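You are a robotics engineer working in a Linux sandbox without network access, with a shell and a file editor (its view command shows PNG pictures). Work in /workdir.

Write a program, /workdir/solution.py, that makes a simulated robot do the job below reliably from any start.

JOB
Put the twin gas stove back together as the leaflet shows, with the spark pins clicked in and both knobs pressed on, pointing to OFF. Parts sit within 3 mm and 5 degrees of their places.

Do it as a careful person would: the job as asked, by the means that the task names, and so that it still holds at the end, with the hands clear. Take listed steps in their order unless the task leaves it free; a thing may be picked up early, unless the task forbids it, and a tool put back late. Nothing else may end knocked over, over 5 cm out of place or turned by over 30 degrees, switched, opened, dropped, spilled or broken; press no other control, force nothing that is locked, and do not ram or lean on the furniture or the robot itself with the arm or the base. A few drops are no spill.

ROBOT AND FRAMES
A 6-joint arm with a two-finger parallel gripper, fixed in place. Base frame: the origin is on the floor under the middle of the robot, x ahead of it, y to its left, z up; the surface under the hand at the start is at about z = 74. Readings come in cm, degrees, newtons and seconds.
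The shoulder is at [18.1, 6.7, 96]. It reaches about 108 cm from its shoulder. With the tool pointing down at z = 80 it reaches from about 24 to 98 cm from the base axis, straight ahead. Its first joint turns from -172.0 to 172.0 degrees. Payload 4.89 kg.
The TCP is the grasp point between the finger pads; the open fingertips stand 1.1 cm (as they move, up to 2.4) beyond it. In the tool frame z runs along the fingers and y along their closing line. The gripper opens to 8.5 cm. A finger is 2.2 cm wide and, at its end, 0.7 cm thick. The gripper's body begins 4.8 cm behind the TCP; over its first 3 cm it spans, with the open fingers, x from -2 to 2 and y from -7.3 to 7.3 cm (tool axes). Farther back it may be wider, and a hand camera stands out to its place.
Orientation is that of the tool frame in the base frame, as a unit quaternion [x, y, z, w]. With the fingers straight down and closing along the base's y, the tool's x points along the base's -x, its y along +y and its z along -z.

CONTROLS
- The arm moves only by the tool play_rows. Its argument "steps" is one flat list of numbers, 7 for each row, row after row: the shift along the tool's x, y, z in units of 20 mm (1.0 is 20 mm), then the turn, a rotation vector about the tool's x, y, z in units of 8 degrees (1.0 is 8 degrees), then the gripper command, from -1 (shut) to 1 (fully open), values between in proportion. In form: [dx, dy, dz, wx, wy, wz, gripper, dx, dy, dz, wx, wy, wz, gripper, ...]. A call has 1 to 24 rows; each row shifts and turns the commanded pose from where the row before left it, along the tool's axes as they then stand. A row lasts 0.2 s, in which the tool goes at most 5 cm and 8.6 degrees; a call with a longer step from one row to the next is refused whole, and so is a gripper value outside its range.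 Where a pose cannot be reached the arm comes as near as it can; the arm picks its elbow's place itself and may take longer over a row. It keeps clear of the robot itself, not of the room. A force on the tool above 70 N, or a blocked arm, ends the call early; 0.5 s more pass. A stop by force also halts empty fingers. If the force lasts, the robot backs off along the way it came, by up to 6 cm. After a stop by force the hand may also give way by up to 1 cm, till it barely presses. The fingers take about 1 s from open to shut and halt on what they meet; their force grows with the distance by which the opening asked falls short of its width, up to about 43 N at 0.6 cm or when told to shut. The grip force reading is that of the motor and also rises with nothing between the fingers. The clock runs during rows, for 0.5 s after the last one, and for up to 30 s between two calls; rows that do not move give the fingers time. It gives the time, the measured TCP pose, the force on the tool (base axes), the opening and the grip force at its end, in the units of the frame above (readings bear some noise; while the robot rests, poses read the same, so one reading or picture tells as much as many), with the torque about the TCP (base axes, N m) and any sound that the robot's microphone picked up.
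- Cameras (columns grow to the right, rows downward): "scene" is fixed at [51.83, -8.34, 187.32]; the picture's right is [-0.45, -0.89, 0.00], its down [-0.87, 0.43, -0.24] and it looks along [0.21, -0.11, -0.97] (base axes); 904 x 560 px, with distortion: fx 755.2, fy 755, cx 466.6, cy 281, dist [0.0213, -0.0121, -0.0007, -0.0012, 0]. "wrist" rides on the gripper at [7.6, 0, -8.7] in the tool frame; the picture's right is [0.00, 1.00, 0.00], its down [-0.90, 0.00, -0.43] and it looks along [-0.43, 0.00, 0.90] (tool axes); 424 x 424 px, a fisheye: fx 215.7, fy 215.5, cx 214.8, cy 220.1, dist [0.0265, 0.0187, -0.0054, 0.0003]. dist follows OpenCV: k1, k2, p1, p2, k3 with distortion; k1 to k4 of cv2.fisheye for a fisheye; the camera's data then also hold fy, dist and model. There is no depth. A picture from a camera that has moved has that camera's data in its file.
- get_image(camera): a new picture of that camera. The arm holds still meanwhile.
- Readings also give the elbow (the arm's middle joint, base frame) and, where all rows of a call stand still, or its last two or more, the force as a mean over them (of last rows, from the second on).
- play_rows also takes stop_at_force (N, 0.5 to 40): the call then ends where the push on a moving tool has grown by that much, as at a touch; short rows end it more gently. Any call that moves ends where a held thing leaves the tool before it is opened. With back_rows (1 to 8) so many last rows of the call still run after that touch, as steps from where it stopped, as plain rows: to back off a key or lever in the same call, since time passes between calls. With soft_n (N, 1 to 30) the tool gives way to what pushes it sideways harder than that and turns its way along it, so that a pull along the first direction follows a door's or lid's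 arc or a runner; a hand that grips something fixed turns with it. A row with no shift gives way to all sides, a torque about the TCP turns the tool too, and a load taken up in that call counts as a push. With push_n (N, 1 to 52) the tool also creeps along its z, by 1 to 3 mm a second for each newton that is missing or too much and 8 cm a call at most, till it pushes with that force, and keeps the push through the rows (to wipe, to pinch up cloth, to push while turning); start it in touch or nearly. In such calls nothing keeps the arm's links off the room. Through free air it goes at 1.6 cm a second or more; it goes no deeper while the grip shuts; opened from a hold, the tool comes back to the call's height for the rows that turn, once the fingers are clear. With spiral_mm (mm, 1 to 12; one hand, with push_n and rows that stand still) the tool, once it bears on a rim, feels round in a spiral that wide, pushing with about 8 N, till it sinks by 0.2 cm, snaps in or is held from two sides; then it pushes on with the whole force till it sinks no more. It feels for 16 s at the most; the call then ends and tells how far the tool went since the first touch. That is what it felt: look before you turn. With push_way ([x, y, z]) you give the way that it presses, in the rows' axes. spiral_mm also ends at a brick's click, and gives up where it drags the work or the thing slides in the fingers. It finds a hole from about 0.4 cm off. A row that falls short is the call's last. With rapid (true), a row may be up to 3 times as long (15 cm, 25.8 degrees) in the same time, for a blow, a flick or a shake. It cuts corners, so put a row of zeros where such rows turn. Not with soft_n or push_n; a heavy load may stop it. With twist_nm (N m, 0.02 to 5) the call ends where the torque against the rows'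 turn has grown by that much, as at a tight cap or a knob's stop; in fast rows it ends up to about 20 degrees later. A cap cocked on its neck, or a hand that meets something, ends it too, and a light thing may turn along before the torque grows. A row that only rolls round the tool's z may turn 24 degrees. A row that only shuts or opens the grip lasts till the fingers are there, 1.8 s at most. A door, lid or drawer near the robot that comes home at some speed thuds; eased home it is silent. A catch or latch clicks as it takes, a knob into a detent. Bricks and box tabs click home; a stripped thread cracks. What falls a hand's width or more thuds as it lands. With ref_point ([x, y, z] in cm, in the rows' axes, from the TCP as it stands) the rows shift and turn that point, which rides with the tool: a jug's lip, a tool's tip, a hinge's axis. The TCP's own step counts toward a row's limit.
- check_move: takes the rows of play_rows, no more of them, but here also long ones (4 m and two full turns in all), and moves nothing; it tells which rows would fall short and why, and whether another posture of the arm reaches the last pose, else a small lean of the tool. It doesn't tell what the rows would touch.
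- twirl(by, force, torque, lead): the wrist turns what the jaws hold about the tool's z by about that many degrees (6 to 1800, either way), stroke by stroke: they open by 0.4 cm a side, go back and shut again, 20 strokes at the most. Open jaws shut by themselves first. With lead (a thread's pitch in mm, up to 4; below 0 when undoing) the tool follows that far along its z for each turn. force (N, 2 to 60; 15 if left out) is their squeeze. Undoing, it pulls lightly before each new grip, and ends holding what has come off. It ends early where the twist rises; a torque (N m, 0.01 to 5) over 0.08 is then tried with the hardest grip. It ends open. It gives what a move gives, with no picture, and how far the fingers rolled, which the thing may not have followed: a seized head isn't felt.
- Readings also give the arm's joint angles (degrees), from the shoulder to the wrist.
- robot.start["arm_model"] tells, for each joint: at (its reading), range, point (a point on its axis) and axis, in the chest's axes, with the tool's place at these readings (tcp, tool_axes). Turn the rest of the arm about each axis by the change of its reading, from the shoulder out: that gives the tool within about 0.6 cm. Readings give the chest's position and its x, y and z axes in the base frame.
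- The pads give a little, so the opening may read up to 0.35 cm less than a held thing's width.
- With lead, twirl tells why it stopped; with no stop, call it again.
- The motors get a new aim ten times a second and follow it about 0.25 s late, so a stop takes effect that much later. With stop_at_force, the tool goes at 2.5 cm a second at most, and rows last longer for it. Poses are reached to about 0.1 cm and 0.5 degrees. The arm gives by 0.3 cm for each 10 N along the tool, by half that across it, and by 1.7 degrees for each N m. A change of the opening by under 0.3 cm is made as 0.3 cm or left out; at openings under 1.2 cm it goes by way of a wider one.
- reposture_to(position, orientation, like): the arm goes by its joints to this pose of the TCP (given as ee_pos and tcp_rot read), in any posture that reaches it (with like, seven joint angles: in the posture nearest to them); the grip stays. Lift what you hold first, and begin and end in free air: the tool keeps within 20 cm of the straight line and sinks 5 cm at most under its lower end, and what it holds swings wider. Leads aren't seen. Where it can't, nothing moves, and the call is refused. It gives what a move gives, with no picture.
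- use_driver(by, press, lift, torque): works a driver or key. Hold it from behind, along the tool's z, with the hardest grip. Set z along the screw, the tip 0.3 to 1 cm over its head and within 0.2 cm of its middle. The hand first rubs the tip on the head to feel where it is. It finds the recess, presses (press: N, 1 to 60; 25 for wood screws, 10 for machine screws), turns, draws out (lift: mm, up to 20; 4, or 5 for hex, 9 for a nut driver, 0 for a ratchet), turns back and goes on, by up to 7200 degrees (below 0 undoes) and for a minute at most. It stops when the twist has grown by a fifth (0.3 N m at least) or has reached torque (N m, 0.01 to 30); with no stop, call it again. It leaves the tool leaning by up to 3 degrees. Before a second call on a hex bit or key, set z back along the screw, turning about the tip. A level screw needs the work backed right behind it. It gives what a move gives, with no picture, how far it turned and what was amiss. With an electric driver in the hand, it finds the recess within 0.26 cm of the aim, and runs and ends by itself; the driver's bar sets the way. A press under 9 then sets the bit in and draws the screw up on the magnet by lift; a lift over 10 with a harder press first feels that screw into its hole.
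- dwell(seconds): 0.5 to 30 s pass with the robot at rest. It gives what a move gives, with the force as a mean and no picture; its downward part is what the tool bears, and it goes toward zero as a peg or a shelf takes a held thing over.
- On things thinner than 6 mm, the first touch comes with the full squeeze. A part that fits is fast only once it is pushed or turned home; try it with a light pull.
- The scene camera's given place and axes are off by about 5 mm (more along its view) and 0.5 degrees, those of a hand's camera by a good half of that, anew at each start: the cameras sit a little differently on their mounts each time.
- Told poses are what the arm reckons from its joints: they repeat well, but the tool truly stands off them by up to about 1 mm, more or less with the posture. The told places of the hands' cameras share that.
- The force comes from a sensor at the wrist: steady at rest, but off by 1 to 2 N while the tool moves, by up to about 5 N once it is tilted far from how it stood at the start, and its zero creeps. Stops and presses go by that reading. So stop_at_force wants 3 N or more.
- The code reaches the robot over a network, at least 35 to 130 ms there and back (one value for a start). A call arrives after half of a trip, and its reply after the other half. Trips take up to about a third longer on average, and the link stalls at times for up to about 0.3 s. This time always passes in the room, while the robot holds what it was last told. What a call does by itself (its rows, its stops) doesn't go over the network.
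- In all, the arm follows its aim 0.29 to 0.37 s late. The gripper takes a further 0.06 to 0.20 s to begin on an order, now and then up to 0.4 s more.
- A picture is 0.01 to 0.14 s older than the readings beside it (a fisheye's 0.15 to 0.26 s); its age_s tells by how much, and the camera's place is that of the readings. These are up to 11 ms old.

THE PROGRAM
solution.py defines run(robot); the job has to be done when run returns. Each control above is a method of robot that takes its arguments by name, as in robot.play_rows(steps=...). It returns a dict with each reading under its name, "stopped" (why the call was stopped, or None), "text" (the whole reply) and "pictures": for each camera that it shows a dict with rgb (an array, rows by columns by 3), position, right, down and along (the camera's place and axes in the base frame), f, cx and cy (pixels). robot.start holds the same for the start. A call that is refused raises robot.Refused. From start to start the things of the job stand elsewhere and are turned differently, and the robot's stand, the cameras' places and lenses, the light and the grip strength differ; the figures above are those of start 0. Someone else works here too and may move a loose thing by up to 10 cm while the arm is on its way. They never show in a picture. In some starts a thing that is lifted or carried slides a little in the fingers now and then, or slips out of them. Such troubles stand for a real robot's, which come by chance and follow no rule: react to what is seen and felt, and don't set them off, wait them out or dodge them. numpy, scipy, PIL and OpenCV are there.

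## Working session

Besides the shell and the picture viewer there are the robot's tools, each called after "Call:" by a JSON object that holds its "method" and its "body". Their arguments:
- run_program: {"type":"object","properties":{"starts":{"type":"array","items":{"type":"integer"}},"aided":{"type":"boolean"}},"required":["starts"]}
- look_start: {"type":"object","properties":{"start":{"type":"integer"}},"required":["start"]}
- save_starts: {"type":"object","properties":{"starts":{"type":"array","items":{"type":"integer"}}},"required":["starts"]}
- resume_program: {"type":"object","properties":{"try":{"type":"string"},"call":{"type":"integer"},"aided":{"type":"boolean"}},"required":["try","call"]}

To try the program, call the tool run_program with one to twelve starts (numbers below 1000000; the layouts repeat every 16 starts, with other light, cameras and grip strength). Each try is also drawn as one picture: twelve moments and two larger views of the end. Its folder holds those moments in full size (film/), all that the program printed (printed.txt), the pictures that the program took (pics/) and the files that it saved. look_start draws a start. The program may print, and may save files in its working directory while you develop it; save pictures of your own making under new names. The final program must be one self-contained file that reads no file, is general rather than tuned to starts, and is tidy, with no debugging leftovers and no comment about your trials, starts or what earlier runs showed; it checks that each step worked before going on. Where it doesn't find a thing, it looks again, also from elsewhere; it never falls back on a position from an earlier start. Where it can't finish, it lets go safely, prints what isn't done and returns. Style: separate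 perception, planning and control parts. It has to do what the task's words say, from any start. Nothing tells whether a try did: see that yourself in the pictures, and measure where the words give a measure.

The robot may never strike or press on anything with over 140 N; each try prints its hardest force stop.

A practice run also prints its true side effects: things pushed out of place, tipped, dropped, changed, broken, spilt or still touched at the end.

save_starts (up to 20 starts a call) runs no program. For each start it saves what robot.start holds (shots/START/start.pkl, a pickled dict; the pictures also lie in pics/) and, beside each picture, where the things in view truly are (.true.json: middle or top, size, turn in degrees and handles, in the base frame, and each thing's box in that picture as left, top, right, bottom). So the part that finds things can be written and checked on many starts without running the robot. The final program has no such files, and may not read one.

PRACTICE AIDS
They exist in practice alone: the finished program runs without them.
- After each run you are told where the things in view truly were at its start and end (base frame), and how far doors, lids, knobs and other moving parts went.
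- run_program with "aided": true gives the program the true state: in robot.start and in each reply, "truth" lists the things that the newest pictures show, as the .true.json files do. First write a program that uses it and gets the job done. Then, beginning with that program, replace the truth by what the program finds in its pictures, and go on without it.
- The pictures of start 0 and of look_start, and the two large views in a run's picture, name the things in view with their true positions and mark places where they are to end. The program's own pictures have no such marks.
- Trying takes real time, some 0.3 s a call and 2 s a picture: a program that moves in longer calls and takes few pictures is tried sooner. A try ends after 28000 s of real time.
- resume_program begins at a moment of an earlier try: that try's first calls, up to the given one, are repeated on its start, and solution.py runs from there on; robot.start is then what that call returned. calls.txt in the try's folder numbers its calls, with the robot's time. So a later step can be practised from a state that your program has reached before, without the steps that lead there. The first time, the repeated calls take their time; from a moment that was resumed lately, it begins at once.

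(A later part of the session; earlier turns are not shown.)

```bash
cd /workdir; python3 -c "
import cv2,numpy as np,json,pickle
for i in range(16):
    t=json.load(open(f'shots/{i}/pics/000_scene.true.json'))
    d=pickle.load(open(f'shots/{i}/start.pkl','rb'))
    P=d['pictures']
    print(i,d['ee_pos'],d['joint angles'],P['scene']['position'],P['scene']['f'],P['wrist']['f'],P['wrist']['cx'],P['wrist']['cy'],P['wrist']['dist'],P['wrist']['position']-d['ee_pos'],P['wrist']['along'], d['arm_model']['point'][0])
    print('   ',[(x['name'].replace('burner ','').replace('flame ',''),x['centre'],x['yaw']) for x in t['things'] if x['name'] in ('pan support','spark pin')], set(x['name'] for x in t['things']).__len__())
"
```

```text
0 [40.45, -34.35, 112.4] [-60.9, -3.2, 0.0, 95.9, 92.7, 90.0, -60.9] [ 51.83  -8.34 187.32] 755.2 215.7 214.8 220.1 [ 0.0265  0.0187 -0.0054  0.0003] [-7.64 -0.06  8.64] [ 4.313e-01 -7.000e-04 -9.022e-01] [6.0, 0.0, 0.0]
    [('pan support', [113.2, -9.0, 78.2], 97.0), ('pan support', [59.5, -56.0, 78.2], -135.0), ('spark pin', [71.9, -16.5, 77.0], -135.0), ('spark pin', [68.8, -19.6, 77.0], -135.0)] 10
1 [55.44, 8.22, 109.84] [-6.1, -0.9, 0.0, 97.4, 96.6, 90.0, -6.1] [6.2070e+01 8.0000e-02 1.8886e+02] 519.7 215.7 214.8 220.1 [ 0.0265  0.0187 -0.0054  0.0003] [-7.61 -0.1   8.64] [ 4.301e-01 -1.000e-04 -9.028e-01] [6.0, 0.0, 0.0]
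    [('pan support', [105.7, -12.7, 78.0], -138.0), ('pan support', [48.9, -59.5, 78.2], -135.0)] 9
2 [46.74, 23.52, 108.02] [13.5, -4.9, 0.0, 103.9, 99.0, 90.0, 13.4] [ 48.67  -0.76 199.18] 769.0 215.7 214.8 220.1 [ 0.0265  0.0187 -0.0054  0.0003] [-7.61 -0.06  8.62] [ 4.317e-01  9.000e-04 -9.020e-01] [6.0, 0.0, 0.0]
    [('pan support', [110.9, 0.9, 78.2], -45.0), ('pan support', [52.2, -55.4, 78.2], 30.0), ('spark pin', [68.4, -12.9, 77.0], -135.0), ('spark pin', [65.3, -16.1, 77.0], -135.0)] 10
3 [39.28, -45.59, 104.24] [-67.6, 9.2, 0.0, 94.8, 104.0, 90.0, -67.6] [ 20.92  -0.49 220.34] 769.0 215.7 214.8 220.1 [ 0.0265  0.0187 -0.0054  0.0003] [-7.63 -0.1   8.63] [ 0.4299 -0.001  -0.9029] [6.0, 0.0, 0.0]
    [('pan support', [100.1, 0.5, 78.2], -1.0), ('pan support', [48.9, -45.4, 78.2], -135.0), ('spark pin', [61.3, -5.9, 77.0], -135.0), ('spark pin', [58.2, -9.0, 77.0], -135.0)] 10
4 [56.76, 0.08, 110.45] [-15.2, -0.1, 0.0, 95.7, 95.7, 90.0, -15.2] [ 22.98 -31.15 185.08] 555.8 215.7 214.8 220.1 [ 0.0265  0.0187 -0.0054  0.0003] [-7.75 -0.02  8.64] [ 0.4314 -0.0019 -0.9021] [6.0, 0.0, 0.0]
    [('pan support', [102.0, -2.2, 78.1], -70.0), ('pan support', [45.4, -56.0, 78.2], -135.0), ('spark pin', [57.8, -16.5, 77.0], -135.0), ('spark pin', [54.7, -19.6, 77.0], -135.0)] 11
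5 [53.88, 19.1, 110.71] [6.7, 1.0, 0.0, 94.2, 95.1, 90.0, 6.7] [ 49.55   6.45 188.51] 735.0 215.7 214.8 220.1 [ 0.0265  0.0187 -0.0054  0.0003] [-7.58  0.11  8.62] [ 0.4301 -0.0011 -0.9028] [6.0, 0.0, 0.0]
    [('pan support', [113.3, 4.5, 77.9], 178.0), ('pan support', [56.0, -45.4, 78.2], -135.0), ('spark pin', [68.4, -5.9, 77.0], -135.0), ('spark pin', [65.3, -9.0, 77.0], -135.0)] 10
6 [31.67, -34.75, 107.24] [-71.6, -10.3, 0.0, 109.7, 99.4, 90.0, -71.6] [ 58.14   3.44 193.47] 715.5 215.7 214.8 220.1 [ 0.0265  0.0187 -0.0054  0.0003] [-7.66 -0.09  8.62] [ 0.4305 -0.0023 -0.9026] [6.0, 0.0, 0.0]
    [('pan support', [110.1, 7.4, 77.9], 83.0), ('pan support', [50.3, -43.0, 78.2], 51.0), ('spark pin', [64.8, -2.3, 77.0], -135.0), ('spark pin', [61.7, -5.4, 77.0], -135.0)] 10
7 [41.08, -45.53, 105.84] [-65.9, 10.1, 0.0, 91.4, 101.5, 90.0, -65.9] [ 52.2   15.47 189.09] 539.1 215.7 214.8 220.1 [ 0.0265  0.0187 -0.0054  0.0003] [-7.59 -0.09  8.62] [ 4.295e-01 -6.000e-04 -9.031e-01] [6.0, 0.0, 0.0]
    [('pan support', [102.7, 7.4, 78.2], 31.0), ('pan support', [48.9, -45.4, 78.2], -135.0)] 10
8 [53.1, 30.64, 108.25] [19.2, 7.8, 0.0, 90.5, 98.4, 90.0, 19.2] [ -3.73 -57.85 150.43] 624.2 215.7 214.8 220.1 [ 0.0265  0.0187 -0.0054  0.0003] [-7.71 -0.05  8.61] [ 0.4312 -0.     -0.9022] [6.0, 0.0, 0.0]
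    [('pan support', [103.3, 4.5, 78.2], -57.0), ('pan support', [44.8, -48.3, 78.2], -43.0), ('spark pin', [61.3, -5.9, 77.0], -135.0), ('spark pin', [58.2, -9.0, 77.0], -135.0)] 10
9 [36.7, -36.25, 108.4] [-66.1, -4.3, 0.0, 102.8, 98.5, 90.0, -66.2] [ 96.86  89.07 164.69] 769.0 215.7 214.8 220.1 [ 0.0265  0.0187 -0.0054  0.0003] [-7.57 -0.04  8.6 ] [ 0.431   0.0017 -0.9023] [6.0, 0.0, 0.0]
    [('pan support', [103.5, -10.3, 78.2], -81.0), ('pan support', [49.6, -57.7, 78.2], -32.0), ('spark pin', [64.8, -16.5, 77.0], -135.0), ('spark pin', [61.7, -19.6, 77.0], -135.0)] 10
10 [55.82, 5.06, 111.44] [-9.7, -1.2, 0.0, 95.5, 94.4, 90.0, -9.7] [105.84  51.9  149.58] 524.8 215.7 214.8 220.1 [ 0.0265  0.0187 -0.0054  0.0003] [-7.67 -0.09  8.59] [ 4.340e-01 -7.000e-04 -9.009e-01] [6.0, 0.0, 0.0]
    [('pan support', [93.5, -0.5, 78.1], -105.0), ('pan support', [38.3, -48.9, 78.2], -135.0), ('spark pin', [50.7, -9.4, 77.0], -135.0), ('spark pin', [47.6, -12.5, 77.0], -135.0)] 12
11 [29.83, -31.4, 112.61] [-72.7, -16.6, 0.0, 106.5, 90.0, 90.0, -72.7] [ 40.5   17.84 212.48] 769.0 215.7 214.8 220.1 [ 0.0265  0.0187 -0.0054  0.0003] [-7.59  0.1   8.62] [ 0.4308 -0.0026 -0.9024] [6.0, 0.0, 0.0]
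    [('pan support', [97.4, -18.7, 78.2], 163.0), ('pan support', [45.4, -63.1, 78.2], -135.0), ('spark pin', [57.8, -23.5, 77.0], -135.0), ('spark pin', [54.7, -26.7, 77.0], -135.0)] 10
12 [51.93, -29.6, 104.75] [-47.0, 6.6, 0.0, 97.0, 103.6, 90.0, -47.1] [ 63.53  41.   214.92] 685.4 215.7 214.8 220.1 [ 0.0265  0.0187 -0.0054  0.0003] [-7.54 -0.03  8.66] [ 0.4285  0.0013 -0.9035] [6.0, 0.0, 0.0]
    [('pan support', [101.8, -0.6, 78.0], 143.0), ('pan support', [45.4, -48.9, 78.2], -135.0), ('spark pin', [57.8, -9.4, 77.0], -135.0), ('spark pin', [54.7, -12.5, 77.0], -135.0)] 12
13 [55.98, 3.1, 110.48] [-12.0, -1.1, 0.0, 96.6, 95.6, 89.9, -12.0] [ 71.81  22.72 184.86] 435.6 215.7 214.8 220.1 [ 0.0265  0.0187 -0.0054  0.0003] [-7.75 -0.06  8.64] [ 0.4304  0.0026 -0.9027] [6.0, 0.0, 0.0]
    [('pan support', [98.1, -1.2, 78.2], 11.0), ('pan support', [45.4, -48.9, 78.2], -135.0)] 11
14 [42.01, -14.56, 109.51] [-42.1, -17.4, 0.0, 111.6, 94.4, 90.0, -42.2] [ 72.77  37.52 217.93] 664.9 215.7 214.8 220.1 [ 0.0265  0.0187 -0.0054  0.0003] [-7.68  0.11  8.6 ] [ 0.4321 -0.0015 -0.9018] [6.0, 0.0, 0.0]
    [('pan support', [94.1, 3.0, 78.1], 115.0), ('pan support', [38.3, -48.9, 78.2], -135.0)] 11
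15 [31.01, -37.99, 112.21] [-73.8, -7.7, 0.0, 100.1, 92.4, 89.9, -73.8] [ 63.03  13.3  185.44] 472.9 215.7 214.8 220.1 [ 0.0265  0.0187 -0.0054  0.0003] [-7.7  -0.01  8.59] [ 4.308e-01  3.000e-04 -9.024e-01] [6.0, 0.0, 0.0]
    [('pan support', [104.7, -7.8, 78.2], -138.0), ('pan support', [48.9, -52.5, 78.2], -135.0)] 9
```

View /workdir/runs/002_start5/pics/000_scene.png

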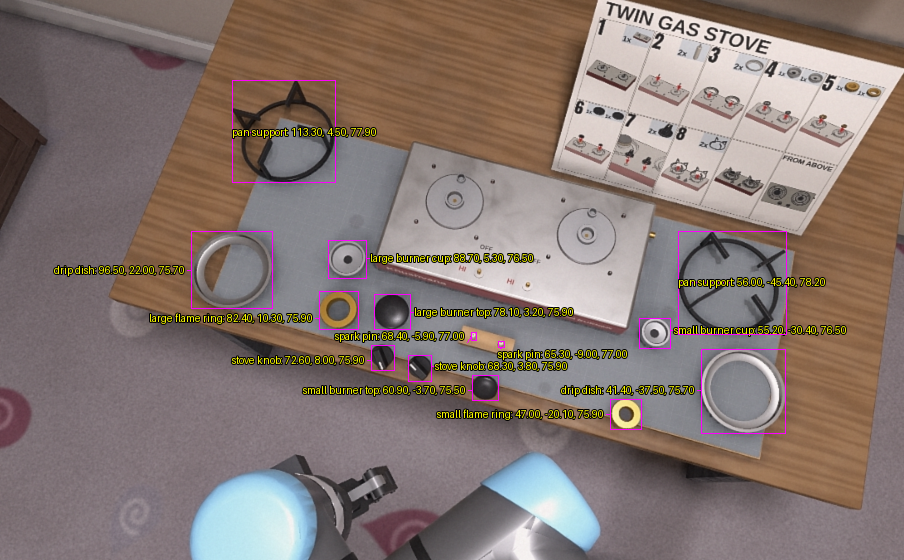

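```bash
cd /workdir; python3 -c "
import cv2,numpy as np,json,pickle
for i in range(16):
    t=json.load(open(f'shots/{i}/pics/000_scene.true.json'))
    w=json.load(open(f'shots/{i}/pics/000_wrist.true.json'))
    print(i,len(t['things']))
    for x in t['things']+w['things']:
        if x['tilt']!=0 or x['foot_top_z'][0]!=75.1: print('   ',{k:v for k,v in x.items() if k!='box'})
"
```

```text
0 14
1 12
    {'name': 'pan support', 'centre': [105.7, -12.7, 78.0], 'size': [15.6, 15.6, 6.2], 'yaw': -138.0, 'tilt': 7, 'foot_top_z': [73.7, 82.3]}
    {'name': 'pan support', 'centre': [105.7, -12.7, 78.0], 'size': [15.6, 15.6, 6.2], 'yaw': -138.0, 'tilt': 7, 'foot_top_z': [73.7, 82.3]}
2 14
3 14
    {'name': 'drip dish', 'centre': [87.8, 24.1, 75.6], 'size': [12.5, 12.5, 1.3], 'yaw': -141.0, 'tilt': 10, 'foot_top_z': [73.5, 77.7]}
    {'name': 'large burner top', 'centre': [61.6, 4.0, 75.6], 'size': [5.4, 5.4, 1.6], 'yaw': 158.0, 'tilt': 32, 'foot_top_z': [73.1, 78.1]}
    {'name': 'drip dish', 'centre': [87.8, 24.1, 75.6], 'size': [12.5, 12.5, 1.3], 'yaw': -141.0, 'tilt': 10, 'foot_top_z': [73.5, 77.7]}
    {'name': 'large burner top', 'centre': [61.6, 4.0, 75.6], 'size': [5.4, 5.4, 1.6], 'yaw': 158.0, 'tilt': 32, 'foot_top_z': [73.1, 78.1]}
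4 15
    {'name': 'drip dish', 'centre': [87.0, 14.9, 75.6], 'size': [12.5, 12.5, 1.3], 'yaw': -57.0, 'tilt': 9, 'foot_top_z': [73.8, 77.4]}
    {'name': 'pan support', 'centre': [102.0, -2.2, 78.1], 'size': [15.6, 15.6, 6.2], 'yaw': -70.0, 'tilt': 7, 'foot_top_z': [73.8, 82.3]}
    {'name': 'gas stove board', 'centre': [64.0, -25.8, 75.2], 'size': [88.0, 34.0, 2.5], 'yaw': -135.0, 'tilt': 0, 'foot_top_z': [74.0, 76.5]}
    {'name': 'drip dish', 'centre': [87.0, 14.9, 75.6], 'size': [12.5, 12.5, 1.3], 'yaw': -57.0, 'tilt': 9, 'foot_top_z': [73.8, 77.4]}
    {'name': 'pan support', 'centre': [102.0, -2.2, 78.1], 'size': [15.6, 15.6, 6.2], 'yaw': -70.0, 'tilt': 7, 'foot_top_z': [73.8, 82.3]}
    {'name': 'gas stove board', 'centre': [64.0, -25.8, 75.2], 'size': [88.0, 34.0, 2.5], 'yaw': -135.0, 'tilt': 0, 'foot_top_z': [74.0, 76.5]}
5 14
    {'name': 'pan support', 'centre': [113.3, 4.5, 77.9], 'size': [15.6, 15.6, 6.2], 'yaw': 178.0, 'tilt': 6, 'foot_top_z': [73.9, 82.0]}
    {'name': 'small burner top', 'centre': [60.9, -3.7, 75.5], 'size': [4.0, 4.0, 1.6], 'yaw': 31.0, 'tilt': 42, 'foot_top_z': [73.2, 77.7]}
    {'name': 'stove knob', 'centre': [72.6, 8.0, 75.9], 'size': [3.6, 3.6, 2.2], 'yaw': 74.0, 'tilt': 32, 'foot_top_z': [73.6, 78.1]}
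    {'name': 'stove knob', 'centre': [68.3, 3.8, 75.9], 'size': [3.6, 3.6, 2.2], 'yaw': -82.0, 'tilt': 31, 'foot_top_z': [73.6, 78.1]}
    {'name': 'pan support', 'centre': [113.3, 4.5, 77.9], 'size': [15.6, 15.6, 6.2], 'yaw': 178.0, 'tilt': 6, 'foot_top_z': [73.9, 82.0]}
    {'name': 'small burner top', 'centre': [60.9, -3.7, 75.5], 'size': [4.0, 4.0, 1.6], 'yaw': 31.0, 'tilt': 42, 'foot_top_z': [73.2, 77.7]}
    {'name': 'stove knob', 'centre': [72.6, 8.0, 75.9], 'size': [3.6, 3.6, 2.2], 'yaw': 74.0, 'tilt': 32, 'foot_top_z': [73.6, 78.1]}
    {'name': 'stove knob', 'centre': [68.3, 3.8, 75.9], 'size': [3.6, 3.6, 2.2], 'yaw': -82.0, 'tilt': 31, 'foot_top_z': [73.6, 78.1]}
6 14
    {'name': 'drip dish', 'centre': [91.3, 28.0, 75.6], 'size': [12.5, 12.5, 1.3], 'yaw': 124.0, 'tilt': 9, 'foot_top_z': [73.5, 77.7]}
    {'name': 'pan support', 'centre': [110.1, 7.4, 77.9], 'size': [15.6, 15.6, 6.2], 'yaw': 83.0, 'tilt': 6, 'foot_top_z': [73.9, 81.9]}
    {'name': 'drip dish', 'centre': [91.3, 28.0, 75.6], 'size': [12.5, 12.5, 1.3], 'yaw': 124.0, 'tilt': 9, 'foot_top_z': [73.5, 77.7]}
    {'name': 'pan support', 'centre': [110.1, 7.4, 77.9], 'size': [15.6, 15.6, 6.2], 'yaw': 83.0, 'tilt': 6, 'foot_top_z': [73.9, 81.9]}
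7 13
    {'name': 'drip dish', 'centre': [89.1, 24.8, 75.6], 'size': [12.5, 12.5, 1.3], 'yaw': -143.0, 'tilt': 9, 'foot_top_z': [73.6, 77.6]}
    {'name': 'stove knob', 'centre': [46.4, -10.9, 75.8], 'size': [3.6, 3.6, 2.2], 'yaw': -94.0, 'tilt': 28, 'foot_top_z': [73.7, 78.0]}
    {'name': 'gas stove leaflet', 'centre': [79.3, -47.7, 87.3], 'size': [42.0, 19.3, 26.5], 'yaw': -127.0, 'tilt': 0, 'foot_top_z': [74.0, 100.5]}
    {'name': 'drip dish', 'centre': [89.1, 24.8, 75.6], 'size': [12.5, 12.5, 1.3], 'yaw': -143.0, 'tilt': 9, 'foot_top_z': [73.6, 77.6]}
    {'name': 'stove knob', 'centre': [46.4, -10.9, 75.8], 'size': [3.6, 3.6, 2.2], 'yaw': -94.0, 'tilt': 28, 'foot_top_z': [73.7, 78.0]}
    {'name': 'gas stove leaflet', 'centre': [79.3, -47.7, 87.3], 'size': [42.0, 19.3, 26.5], 'yaw': -127.0, 'tilt': 0, 'foot_top_z': [74.0, 100.5]}
8 14
9 14
    {'name': 'small flame ring', 'centre': [48.6, -22.8, 75.5], 'size': [4.4, 4.4, 1.7], 'yaw': -157.0, 'tilt': 30, 'foot_top_z': [73.3, 77.7]}
    {'name': 'small burner top', 'centre': [61.3, -10.3, 75.4], 'size': [4.0, 4.0, 1.6], 'yaw': 56.0, 'tilt': 40, 'foot_top_z': [73.2, 77.5]}
    {'name': 'stove knob', 'centre': [56.7, -15.1, 75.9], 'size': [3.6, 3.6, 2.2], 'yaw': 143.0, 'tilt': 33, 'foot_top_z': [73.9, 77.9]}
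    {'name': 'small flame ring', 'centre': [48.6, -22.8, 75.5], 'size': [4.4, 4.4, 1.7], 'yaw': -157.0, 'tilt': 30, 'foot_top_z': [73.3, 77.7]}
    {'name': 'small burner top', 'centre': [61.3, -10.3, 75.4], 'size': [4.0, 4.0, 1.6], 'yaw': 56.0, 'tilt': 40, 'foot_top_z': [73.2, 77.5]}
    {'name': 'stove knob', 'centre': [56.7, -15.1, 75.9], 'size': [3.6, 3.6, 2.2], 'yaw': 143.0, 'tilt': 33, 'foot_top_z': [73.9, 77.9]}
10 16
    {'name': 'drip dish', 'centre': [77.5, 21.3, 75.6], 'size': [12.5, 12.5, 1.3], 'yaw': 172.0, 'tilt': 9, 'foot_top_z': [73.8, 77.3]}
    {'name': 'pan support', 'centre': [93.5, -0.5, 78.1], 'size': [15.6, 15.6, 6.2], 'yaw': -105.0, 'tilt': 8, 'foot_top_z': [73.8, 82.4]}
    {'name': 'gas stove board', 'centre': [56.9, -18.7, 75.2], 'size': [88.0, 34.0, 2.5], 'yaw': -135.0, 'tilt': 0, 'foot_top_z': [74.0, 76.5]}
    {'name': 'drip dish', 'centre': [77.5, 21.3, 75.6], 'size': [12.5, 12.5, 1.3], 'yaw': 172.0, 'tilt': 9, 'foot_top_z': [73.8, 77.3]}
    {'name': 'pan support', 'centre': [93.5, -0.5, 78.1], 'size': [15.6, 15.6, 6.2], 'yaw': -105.0, 'tilt': 8, 'foot_top_z': [73.8, 82.4]}
    {'name': 'gas stove board', 'centre': [56.9, -18.7, 75.2], 'size': [88.0, 34.0, 2.5], 'yaw': -135.0, 'tilt': 0, 'foot_top_z': [74.0, 76.5]}
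11 14
    {'name': 'large burner top', 'centre': [62.0, -9.5, 75.5], 'size': [5.4, 5.4, 1.6], 'yaw': -116.0, 'tilt': 31, 'foot_top_z': [73.0, 77.9]}
    {'name': 'small flame ring', 'centre': [33.8, -37.8, 75.5], 'size': [4.4, 4.4, 1.7], 'yaw': -89.0, 'tilt': 33, 'foot_top_z': [73.1, 77.9]}
    {'name': 'large burner top', 'centre': [62.0, -9.5, 75.5], 'size': [5.4, 5.4, 1.6], 'yaw': -116.0, 'tilt': 31, 'foot_top_z': [73.0, 77.9]}
    {'name': 'small flame ring', 'centre': [33.8, -37.8, 75.5], 'size': [4.4, 4.4, 1.7], 'yaw': -89.0, 'tilt': 33, 'foot_top_z': [73.1, 77.9]}
12 16
    {'name': 'pan support', 'centre': [101.8, -0.6, 78.0], 'size': [15.6, 15.6, 6.2], 'yaw': 143.0, 'tilt': 7, 'foot_top_z': [73.7, 82.4]}
    {'name': 'small burner top', 'centre': [53.4, -3.6, 75.3], 'size': [4.0, 4.0, 1.6], 'yaw': 29.0, 'tilt': 35, 'foot_top_z': [73.3, 77.3]}
    {'name': 'stove knob', 'centre': [45.0, -12.1, 75.8], 'size': [3.6, 3.6, 2.2], 'yaw': -146.0, 'tilt': 26, 'foot_top_z': [73.8, 77.7]}
    {'name': 'gas stove board', 'centre': [64.0, -18.7, 75.2], 'size': [88.0, 34.0, 2.5], 'yaw': -135.0, 'tilt': 0, 'foot_top_z': [74.0, 76.5]}
    {'name': 'pan support', 'centre': [101.8, -0.6, 78.0], 'size': [15.6, 15.6, 6.2], 'yaw': 143.0, 'tilt': 7, 'foot_top_z': [73.7, 82.4]}
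    {'name': 'small burner top', 'centre': [53.4, -3.6, 75.3], 'size': [4.0, 4.0, 1.6], 'yaw': 29.0, 'tilt': 35, 'foot_top_z': [73.3, 77.3]}
    {'name': 'stove knob', 'centre': [45.0, -12.1, 75.8], 'size': [3.6, 3.6, 2.2], 'yaw': -146.0, 'tilt': 26, 'foot_top_z': [73.8, 77.7]}
    {'name': 'gas stove board', 'centre': [64.0, -18.7, 75.2], 'size': [88.0, 34.0, 2.5], 'yaw': -135.0, 'tilt': 0, 'foot_top_z': [74.0, 76.5]}
13 14
    {'name': 'small burner top', 'centre': [50.5, -7.4, 75.6], 'size': [4.0, 4.0, 1.6], 'yaw': 148.0, 'tilt': 48, 'foot_top_z': [73.4, 77.8]}
    {'name': 'stove knob', 'centre': [54.1, -3.0, 75.8], 'size': [3.6, 3.6, 2.2], 'yaw': -54.0, 'tilt': 26, 'foot_top_z': [73.9, 77.7]}
    {'name': 'gas stove board', 'centre': [64.0, -18.7, 75.2], 'size': [88.0, 34.0, 2.5], 'yaw': -135.0, 'tilt': 0, 'foot_top_z': [74.0, 76.5]}
    {'name': 'small burner top', 'centre': [50.5, -7.4, 75.6], 'size': [4.0, 4.0, 1.6], 'yaw': 148.0, 'tilt': 48, 'foot_top_z': [73.4, 77.8]}
    {'name': 'stove knob', 'centre': [54.1, -3.0, 75.8], 'size': [3.6, 3.6, 2.2], 'yaw': -54.0, 'tilt': 26, 'foot_top_z': [73.9, 77.7]}
    {'name': 'gas stove board', 'centre': [64.0, -18.7, 75.2], 'size': [88.0, 34.0, 2.5], 'yaw': -135.0, 'tilt': 0, 'foot_top_z': [74.0, 76.5]}
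14 14
    {'name': 'pan support', 'centre': [94.1, 3.0, 78.1], 'size': [15.6, 15.6, 6.2], 'yaw': 115.0, 'tilt': 8, 'foot_top_z': [73.9, 82.3]}
    {'name': 'gas stove board', 'centre': [56.9, -18.8, 75.2], 'size': [88.0, 34.0, 2.5], 'yaw': -135.0, 'tilt': 0, 'foot_top_z': [74.0, 76.5]}
    {'name': 'pan support', 'centre': [94.1, 3.0, 78.1], 'size': [15.6, 15.6, 6.2], 'yaw': 115.0, 'tilt': 8, 'foot_top_z': [73.9, 82.3]}
    {'name': 'gas stove board', 'centre': [56.9, -18.8, 75.2], 'size': [88.0, 34.0, 2.5], 'yaw': -135.0, 'tilt': 0, 'foot_top_z': [74.0, 76.5]}
15 12
    {'name': 'stove knob', 'centre': [57.9, -6.4, 75.8], 'size': [3.6, 3.6, 2.2], 'yaw': 164.0, 'tilt': 30, 'foot_top_z': [73.7, 77.9]}
    {'name': 'stove knob', 'centre': [57.9, -6.4, 75.8], 'size': [3.6, 3.6, 2.2], 'yaw': 164.0, 'tilt': 30, 'foot_top_z': [73.7, 77.9]}
```

```bash
cd /workdir; mkdir -p dev; cat > dev/base.py <<'EOF'
import numpy as np, cv2, pickle, time
from scipy.spatial.transform import Rotation as Rot
np.set_printoptions(precision=3, suppress=True, linewidth=160)

def down(yaw):
    """Tool straight down; yaw (deg) is the direction of the tool's x axis (camera side)."""
    c, s = np.cos(np.radians(yaw)), np.sin(np.radians(yaw))
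    return np.array([[c, s, 0], [s, -c, 0], [0, 0, -1.0]])

class Arm:
    def __init__(self, robot):
        self.r = robot; self.g = 1.0; self.take(robot.start); self.shots=[]
    def take(self, d):
        self.d = d; self.p = np.array(d['ee_pos'], float); self.R = Rot.from_quat(d['tcp_rot']).as_matrix()
        return d
    def rows(self, p, R, step=4.5, turn=8.0, g=None):
        g = self.g if g is None else g
        rv = Rot.from_matrix(self.R.T @ R).as_rotvec(degrees=True)
        n = max(1, int(np.ceil(max(np.linalg.norm(p - self.p) / step, np.linalg.norm(rv) / turn))))
        out = []; Rc = self.R; dR = Rot.from_rotvec(rv / n, degrees=True).as_matrix()
        for i in range(n):
            out.append(list(Rc.T @ (p - self.p) / n / 2) + list(rv / n / 8) + [g]); Rc = Rc @ dR
        return out
    def go(self, p, R=None, step=4.5, turn=8.0, **kw):
        p = np.array(p, float); R = self.R if R is None else R
        while True:
            rows = self.rows(p, R, step, turn)
            d = self.take(self.r.play_rows(steps=[float(v) for r in rows[:24] for v in r], **kw))
            if len(rows) <= 24 or d['stopped']: return d
    def grip(self, w):
        self.g = float(np.clip(w / 8.5 * 2 - 1, -1, 1))
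        return self.take(self.r.play_rows(steps=[0, 0, 0, 0, 0, 0, self.g]))
    def snap(self, cam='wrist', tag=''):
        d = self.r.get_image(camera=cam)
        self.shots.append(dict(tag=tag, cam=cam, pic=d['pictures'][cam], p=self.p, R=self.R, truth=d.get('truth'), opening=self.d['opening']))
        return d
    def save(self, name='shots.pkl'):
        pickle.dump(self.shots, open(name, 'wb'))
EOF
cat > dev/e1.py <<'EOF'
def run(robot):
    a = Arm(robot)
    print(robot.start.get('truth'))
    ex = np.array([-1,-1,0])/2**.5; ey = np.array([1,-1,0])/2**.5
    C = np.array([78.1,-25.8,0])
    d = a.go(C+[0,0,108]-8*ey, down(135)); print(d['text']); print(d.keys(), d['pictures'].keys())
    d = a.snap(tag='over'); print(d['text']); print(d.keys()); print(d['truth'])
    for (x,y,z,yaw) in [(0,0,100,135),(-10,6,92,135),(10,6,92,135),(0,-3,90,135),(-10,6,86,135),(10,6,86,135),(0,-3,85,135),(0,-6,85,90),(0,-6,85,180),(0,-15,84,135),(0,-12,84,135),(-12,-12,86,135),(-22,-10,86,135),(-22,-3,86,135),(12,-12,86,135),(24,-3,86,135),(35,-3,90,135),(35,12,92,135)]:
        d = a.go(C+x*ex+y*ey+[0,0,z], down(yaw)); print(x,y,z,yaw,a.p-(C+x*ex+y*ey+[0,0,z]), d['stopped'], d['joint angles'], d['time'])
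        a.snap(tag=str((x,y,z,yaw)))
    a.save()
EOF
cat dev/base.py dev/e1.py > solution.py
```

```text
(no output)
```

Call:
{"method": "run_program", "body": {"starts": [0], "aided": true}}

```text
start 0: the program ran to its end; ended at 39 s after 38 calls; force stops 0; side effects: none; picture: runs/003_start0/film.png
truly, at the start (base frame, cm): drip dish middle [101.5, 10.0, 75.7], turned -141.0 degrees; large burner cup middle [92.3, -5.3, 76.5], turned -135.0 degrees; large flame ring middle [87.2, 4.0, 75.9], turned 149.0 degrees; large burner top middle [80.4, -2.9, 75.9], turned -54.0 degrees; pan support middle [113.2, -9.0, 78.2], turned 97.0 degrees; drip dish middle [44.5, -46.9, 75.7], turned -37.0 degrees; small burner cup middle [58.7, -41.0, 76.5], turned -135.0 degrees; small flame ring middle [51.0, -30.2, 75.9], turned 71.0 degrees; small burner top middle [66.3, -13.9, 75.9], turned 46.0 degrees; pan support middle [59.5, -56.0, 78.2], turned -135.0 degrees; spark pin middle [71.9, -16.5, 77.0], turned -135.0 degrees; stove knob middle [72.6, -9.0, 76.2], turned 100.0 degrees; spark pin middle [68.8, -19.6, 77.0], turned -135.0 degrees; stove knob middle [65.2, -22.5, 76.2], turned 42.0 degrees
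truly, at the end (base frame, cm): drip dish middle [101.5, 10.0, 75.7], turned -141.0 degrees; large burner cup middle [92.3, -5.3, 76.5], turned -135.0 degrees; large flame ring middle [87.2, 4.0, 75.9], turned 149.0 degrees; large burner top middle [80.4, -2.9, 75.9], turned -54.0 degrees; pan support middle [113.2, -9.0, 78.2], turned 97.0 degrees; drip dish middle [44.5, -46.9, 75.7], turned -37.0 degrees; small burner cup middle [58.7, -41.0, 76.5], turned -135.0 degrees; small flame ring middle [51.0, -30.2, 75.9], turned 71.0 degrees; small burner top middle [66.3, -13.9, 75.9], turned 46.0 degrees; pan support middle [59.5, -56.0, 78.2], turned -135.0 degrees; spark pin middle [71.9, -16.5, 77.0], turned -135.0 degrees; stove knob middle [72.6, -9.0, 76.2], turned 100.0 degrees; spark pin middle [68.8, -19.6, 77.0], turned -135.0 degrees; stove knob middle [65.2, -22.5, 76.2], turned 42.0 degrees; gas stove leaflet middle [92.7, -60.3, 87.3], turned -121.0 degrees; twin stove middle [82.0, -30.4, 78.7], turned -135.0 degrees
.2], 'size': [15.6, 15.6, 6.2], 'yaw': -135.0, 'tilt': 0, 'foot_top_z': [75.1, 81.3]}, {'name': 'spark pin', 'centre': [71.9, -16.5, 77.0], 'size': [0.8, 0.8, 3.8], 'yaw': -135.0, 'tilt': 0, 'foot_top_z': [75.1, 78.9]}, {'name': 'stove knob', 'centre': [72.6, -9.0, 76.2], 'size': [3.6, 3.6, 2.2], 'yaw': 100.0, 'tilt': 0, 'foot_top_z': [75.1, 77.3]}, {'name': 'spark pin', 'centre': [68.8, -19.6, 77.0], 'size': [0.8, 0.8, 3.8], 'yaw': -135.0, 'tilt': 0, 'foot_top_z': [75.1, 78.9]}, {'name': 'stove knob', 'centre': [65.2, -22.5, 76.2], 'size': [3.6, 3.6, 2.2], 'yaw': 42.0, 'tilt': 0, 'foot_top_z': [75.1, 77.3]}, {'name': 'twin stove', 'centre': [82.0, -30.4, 78.7], 'size': [41.0, 21.0, 7.3], 'yaw': -135.0, 'tilt': 0, 'foot_top_z': [75.1, 82.4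]}, {'name': 'gas stove board', 'centre': [78.1, -25.8, 75.2], 'size': [88.0, 34.0, 2.5], 'yaw': -135.0, 'tilt': 0, 'foot_top_z': [74.0, 76.5]}]
0 0 100 135 [0.01 0.08 0.01] None [-29.8, 38.5, 0.0, 58.9, 97.5, 89.8, 15.2] 5.5
-10 6 92 135 [ 0.056 -0.108 -0.05 ] None [-24.4, 59.1, 0.0, 33.3, 92.2, 89.9, 20.6] 7.9
10 6 92 135 [ 0.018  0.214 -0.02 ] None [-37.8, 44.1, 0.0, 61.3, 105.3, 90.2, 7.2] 10.6
0 -3 90 135 [ 0.071 -0.001  0.06 ] None [-29.1, 38.4, 0.0, 74.3, 113.1, 90.1, 15.8] 12.1
-10 6 86 135 [-0.064 -0.148  0.03 ] None [-24.5, 60.2, 0.0, 40.0, 100.1, 89.8, 21.0] 14.6
10 6 86 135 [ 0.028 -0.086  0.   ] None [-38.1, 47.2, 0.0, 64.9, 112.0, 89.8, 6.8] 16.5
0 -3 85 135 [-0.079 -0.001 -0.12 ] None [-29.2, 41.5, 0.0, 77.1, 118.6, 90.0, 15.8] 18.1
0 -6 85 90 [-0.017 -0.023  0.04 ] None [-28.5, 38.2, 0.0, 82.8, 121.1, 90.1, 61.5] 20.1
0 -6 85 180 [ 0.003 -0.023  0.04 ] None [-28.5, 38.2, 0.0, 82.6, 120.7, 89.9, -28.7] 23.3
0 -15 84 135 [-0.003  0.063 -0.01 ] None [-26.0, 30.1, 0.0, 98.7, 129.0, 90.2, 19.1] 25.3
0 -12 84 135 [ 0.035 -0.005  0.03 ] None [-26.9, 33.0, 0.0, 93.6, 126.6, 90.1, 18.1] 26.3
-12 -12 86 135 [-0.04   0.009 -0.14 ] None [-17.5, 39.4, 0.0, 79.1, 118.4, 90.3, 27.5] 27.7
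-22 -10 86 135 [ 0.025 -0.017  0.14 ] None [-11.9, 50.0, 0.0, 59.3, 109.2, 89.8, 33.1] 29.1
-22 -3 86 135 [-0.005  0.082  0.02 ] None [-14.4, 58.6, 0.0, 43.1, 102.2, 89.8, 30.6] 31.2
12 -12 86 135 [ 0.001 -0.06   0.15 ] None [-37.8, 25.6, 0.0, 102.1, 127.9, 90.0, 7.2] 33.6
24 -3 86 135 [ 0.022 -0.041  0.08 ] None [-49.0, 32.4, 0.0, 91.0, 123.4, 90.1, -4.0] 35.2
35 -3 90 135 [0.02  0.017 0.   ] None [-58.5, 29.1, 0.0, 89.7, 118.6, 90.3, -13.5] 36.6
35 12 92 135 [ 0.083 -0.026  0.04 ] None [-56.1, 48.6, 0.0, 53.0, 101.4, 89.8, -11.1] 39.2
```

```bash
cd /workdir; ls runs/003_start0 runs/003_start0/pics | head -80; cut -c1-700 runs/003_start0/printed.txt | head -40; head -20 runs/003_start0/calls.txt | cut -c1-200
```

```text
runs/003_start0:
calls.txt
film
film.png
pics
printed.txt
shots.pkl
solution.py

runs/003_start0/pics:
000_scene.json
000_scene.png
000_wrist.json
000_wrist.png
002_wrist.json
002_wrist.png
005_wrist.json
005_wrist.png
007_wrist.json
007_wrist.png
010_wrist.json
010_wrist.png
012_wrist.json
012_wrist.png
014_wrist.json
014_wrist.png
017_wrist.json
017_wrist.png
019_wrist.json
019_wrist.png
021_wrist.json
021_wrist.png
024_wrist.json
024_wrist.png
026_wrist.json
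026_wrist.png
028_wrist.json
028_wrist.png
030_wrist.json
030_wrist.png
033_wrist.json
033_wrist.png
035_wrist.json
035_wrist.png
037_wrist.json
037_wrist.png
040_wrist.json
040_wrist.png
042_wrist.json
042_wrist.png
044_wrist.json
044_wrist.png
[{'name': 'drip dish', 'centre': [101.5, 10.0, 75.7], 'size': [12.5, 12.5, 1.3], 'yaw': -141.0, 'tilt': 0, 'foot_top_z': [75.1, 76.4]}, {'name': 'large burner cup', 'centre': [92.3, -5.3, 76.5], 'size': [5.8, 5.8, 2.9], 'yaw': -135.0, 'tilt': 0, 'foot_top_z': [75.1, 78.0]}, {'name': 'large flame ring', 'centre': [87.2, 4.0, 75.9], 'size': [5.8, 5.8, 1.7], 'yaw': 149.0, 'tilt': 0, 'foot_top_z': [75.1, 76.8]}, {'name': 'large burner top', 'centre': [80.4, -2.9, 75.9], 'size': [5.4, 5.4, 1.6], 'yaw': -54.0, 'tilt': 0, 'foot_top_z': [75.1, 76.7]}, {'name': 'pan support', 'centre': [113.2, -9.0, 78.2], 'size': [15.6, 15.6, 6.2], 'yaw': 97.0, 'tilt': 0, 'foot_top_z': [75.1, 81.3]}, {'name': 'drip 
time: 3.2
ee_pos: [72.44, -20.2, 108.03]
tcp_rot: [0.383, 0.924, -0.002, 0.0]
contact_force: [-0.1, 0.4, 0.0]
wrist_torque: [-0.09, -0.01, 0.02]
opening: 8.53
gripper_force: 0.1
joint angles: [-27.9, 26.6, 0.0, 66.1, 92.6, 90.2, 17.0]
elbow: [23.11, -8.28, 133.99]
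joints allow a turn about the tool's z of: [150.0, -190.0]
chest position: [-0.02, 0.02, 96.01]
chest axes: [[1.0, 0.0, 0.0], [0.0, 1.0, 0.0], [0.0, 0.0, 1.0]]
dict_keys(['stopped', 'text', 'time', 'ee_pos', 'tcp_rot', 'contact_force', 'wrist_torque', 'opening', 'gripper_force', 'joint angles', 'elbow', "joints allow a turn about the tool's z of", 'chest position', 'chest axes', 'truth', 'pictures']) dict_keys([])
taken
dict_keys(['stopped', 'text', 'taken', 'truth', 'pictures'])
[{'name': 'drip dish', 'centre': [101.5, 10.0, 75.7], 'size': [12.5, 12.5, 1.3], 'yaw': -141.0, 'tilt': 0, 'foot_top_z': [75.1, 76.4]}, {'name': 'large burner cup', 'centre': [92.3, -5.3, 76.5], 'size': [5.8, 5.8, 2.9], 'yaw': -135.0, 'tilt': 0, 'foot_top_z': [75.1, 78.0]}, {'name': 'large flame ring', 'centre': [87.2, 4.0, 75.9], 'size': [5.8, 5.8, 1.7], 'yaw': 149.0, 'tilt': 0, 'foot_top_z': [75.1, 76.8]}, {'name': 'large burner top', 'centre': [80.4, -2.9, 75.9], 'size': [5.4, 5.4, 1.6], 'yaw': -54.0, 'tilt': 0, 'foot_top_z': [75.1, 76.7]}, {'name': 'pan support', 'centre': [113.2, -9.0, 78.2], 'size': [15.6, 15.6, 6.2], 'yaw': 97.0, 'tilt': 0, 'foot_top_z': [75.1, 81.3]}, {'name': 'drip 
0 0 100 135 [0.01 0.08 0.01] None [-29.8, 38.5, 0.0, 58.9, 97.5, 89.8, 15.2] 5.5
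-10 6 92 135 [ 0.056 -0.108 -0.05 ] None [-24.4, 59.1, 0.0, 33.3, 92.2, 89.9, 20.6] 7.9
10 6 92 135 [ 0.018  0.214 -0.02 ] None [-37.8, 44.1, 0.0, 61.3, 105.3, 90.2, 7.2] 10.6
0 -3 90 135 [ 0.071 -0.001  0.06 ] None [-29.1, 38.4, 0.0, 74.3, 113.1, 90.1, 15.8] 12.1
-10 6 86 135 [-0.064 -0.148  0.03 ] None [-24.5, 60.2, 0.0, 40.0, 100.1, 89.8, 21.0] 14.6
10 6 86 135 [ 0.028 -0.086  0.   ] None [-38.1, 47.2, 0.0, 64.9, 112.0, 89.8, 6.8] 16.5
0 -3 85 135 [-0.079 -0.001 -0.12 ] None [-29.2, 41.5, 0.0, 77.1, 118.6, 90.0, 15.8] 18.1
0 -6 85 90 [-0.017 -0.023  0.04 ] None [-28.5, 38.2, 0.0, 82.8, 121.1, 90.1, 61.5] 20.1
0 -6 85 180 [ 0.003 -0.023  0.04 ] None [-28.5, 38.2, 0.0, 82.6, 120.7, 89.9, -28.7] 23.3
0 -15 84 135 [-0.003  0.063 -0.01 ] None [-26.0, 30.1, 0.0, 98.7, 129.0, 90.2, 19.1] 25.3
0 -12 84 135 [ 0.035 -0.005  0.03 ] None [-26.9, 33.0, 0.0, 93.6, 126.6, 90.1, 18.1] 26.3
-12 -12 86 135 [-0.04   0.009 -0.14 ] None [-17.5, 39.4, 0.0, 79.1, 118.4, 90.3, 27.5] 27.7
-22 -10 86 135 [ 0.025 -0.017  0.14 ] None [-11.9, 50.0, 0.0, 59.3, 109.2, 89.8, 33.1] 29.1
-22 -3 86 135 [-0.005  0.082  0.02 ] None [-14.4, 58.6, 0.0, 43.1, 102.2, 89.8, 30.6] 31.2
12 -12 86 135 [ 0.001 -0.06   0.15 ] None [-37.8, 25.6, 0.0, 102.1, 127.9, 90.0, 7.2] 33.6
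24 -3 86 135 [ 0.022 -0.041  0.08 ] None [-49.0, 32.4, 0.0, 91.0, 123.4, 90.1, -4.0] 35.2
35 -3 90 135 [0.02  0.017 0.   ] None [-58.5, 29.1, 0.0, 89.7, 118.6, 90.3, -13.5] 36.6
35 12 92 135 [ 0.083 -0.026  0.04 ] None [-56.1, 48.6, 0.0, 53.0, 101.4, 89.8, -11.1] 39.2
1 3.2 s play_rows
2 3.3 s get_image
3 5.5 s play_rows
4 5.5 s get_image
5 7.9 s play_rows
6 8.0 s get_image
7 10.6 s play_rows
8 10.7 s get_image
9 12.1 s play_rows
10 12.2 s get_image
11 14.6 s play_rows
12 14.7 s get_image
13 16.5 s play_rows
14 16.6 s get_image
15 18.1 s play_rows
16 18.2 s get_image
17 20.1 s play_rows
18 20.2 s get_image
19 23.3 s play_rows
20 23.4 s get_image
```

View /workdir/runs/003_start0/film.png

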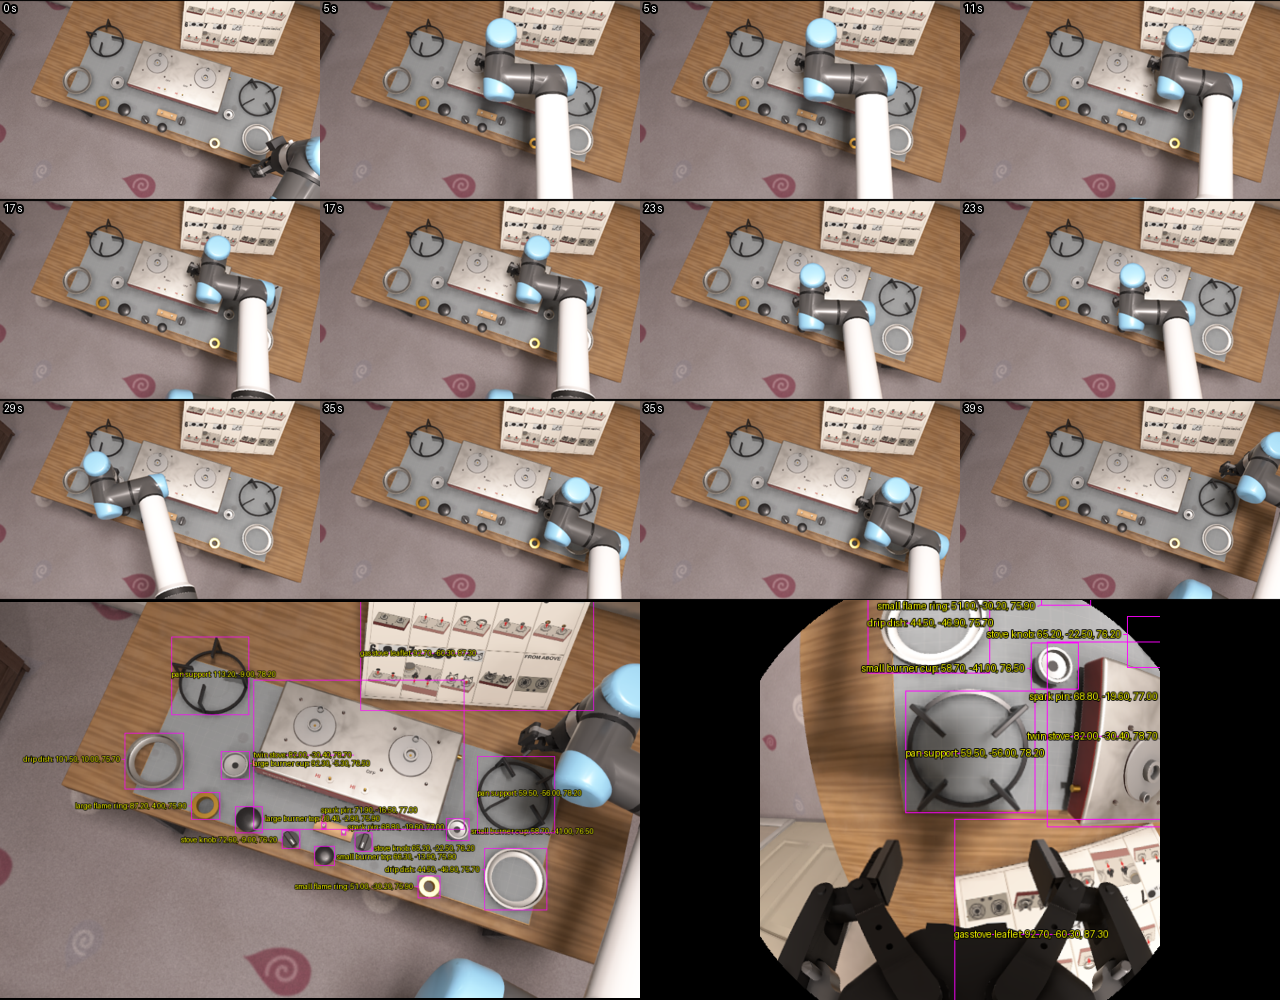

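```bash
cd /workdir; cat > dev/mont.py <<'EOF'
import sys,pickle,cv2,numpy as np
def mont(ims,cols,scale=1.0,out='v/m.png',labels=None):
    ims=[cv2.resize(np.ascontiguousarray(i),None,fx=scale,fy=scale,interpolation=cv2.INTER_CUBIC) for i in ims]
    if labels:
        for i,l in zip(ims,labels): cv2.putText(i,str(l),(4,16),0,0.55,(255,255,0),1,cv2.LINE_AA)
    h=max(i.shape[0] for i in ims); w=max(i.shape[1] for i in ims)
    rows=-(-len(ims)//cols); M=np.zeros((rows*h,cols*w,3),np.uint8)
    for k,i in enumerate(ims): M[k//cols*h:k//cols*h+i.shape[0],k%cols*w:k%cols*w+i.shape[1]]=i
    cv2.imwrite(out,M[...,::-1])
if __name__=='__main__':
    S=pickle.load(open(sys.argv[1],'rb')); idx=eval(sys.argv[2]); cols=int(sys.argv[3]); sc=float(sys.argv[4])
    mont([S[i]['pic']['rgb'] for i in idx],cols,sc,sys.argv[5] if len(sys.argv)>5 else 'v/m.png',[f"{i} {S[i]['tag']}" for i in idx])
EOF
python3 dev/mont.py runs/003_start0/shots.pkl "[0,1,2,5,6,7]" 3 1.5 v/a.png; python3 dev/mont.py runs/003_start0/shots.pkl "[8,10,11,12,13,14]" 3 1.5 v/b.png
```

```text
(no output)
```

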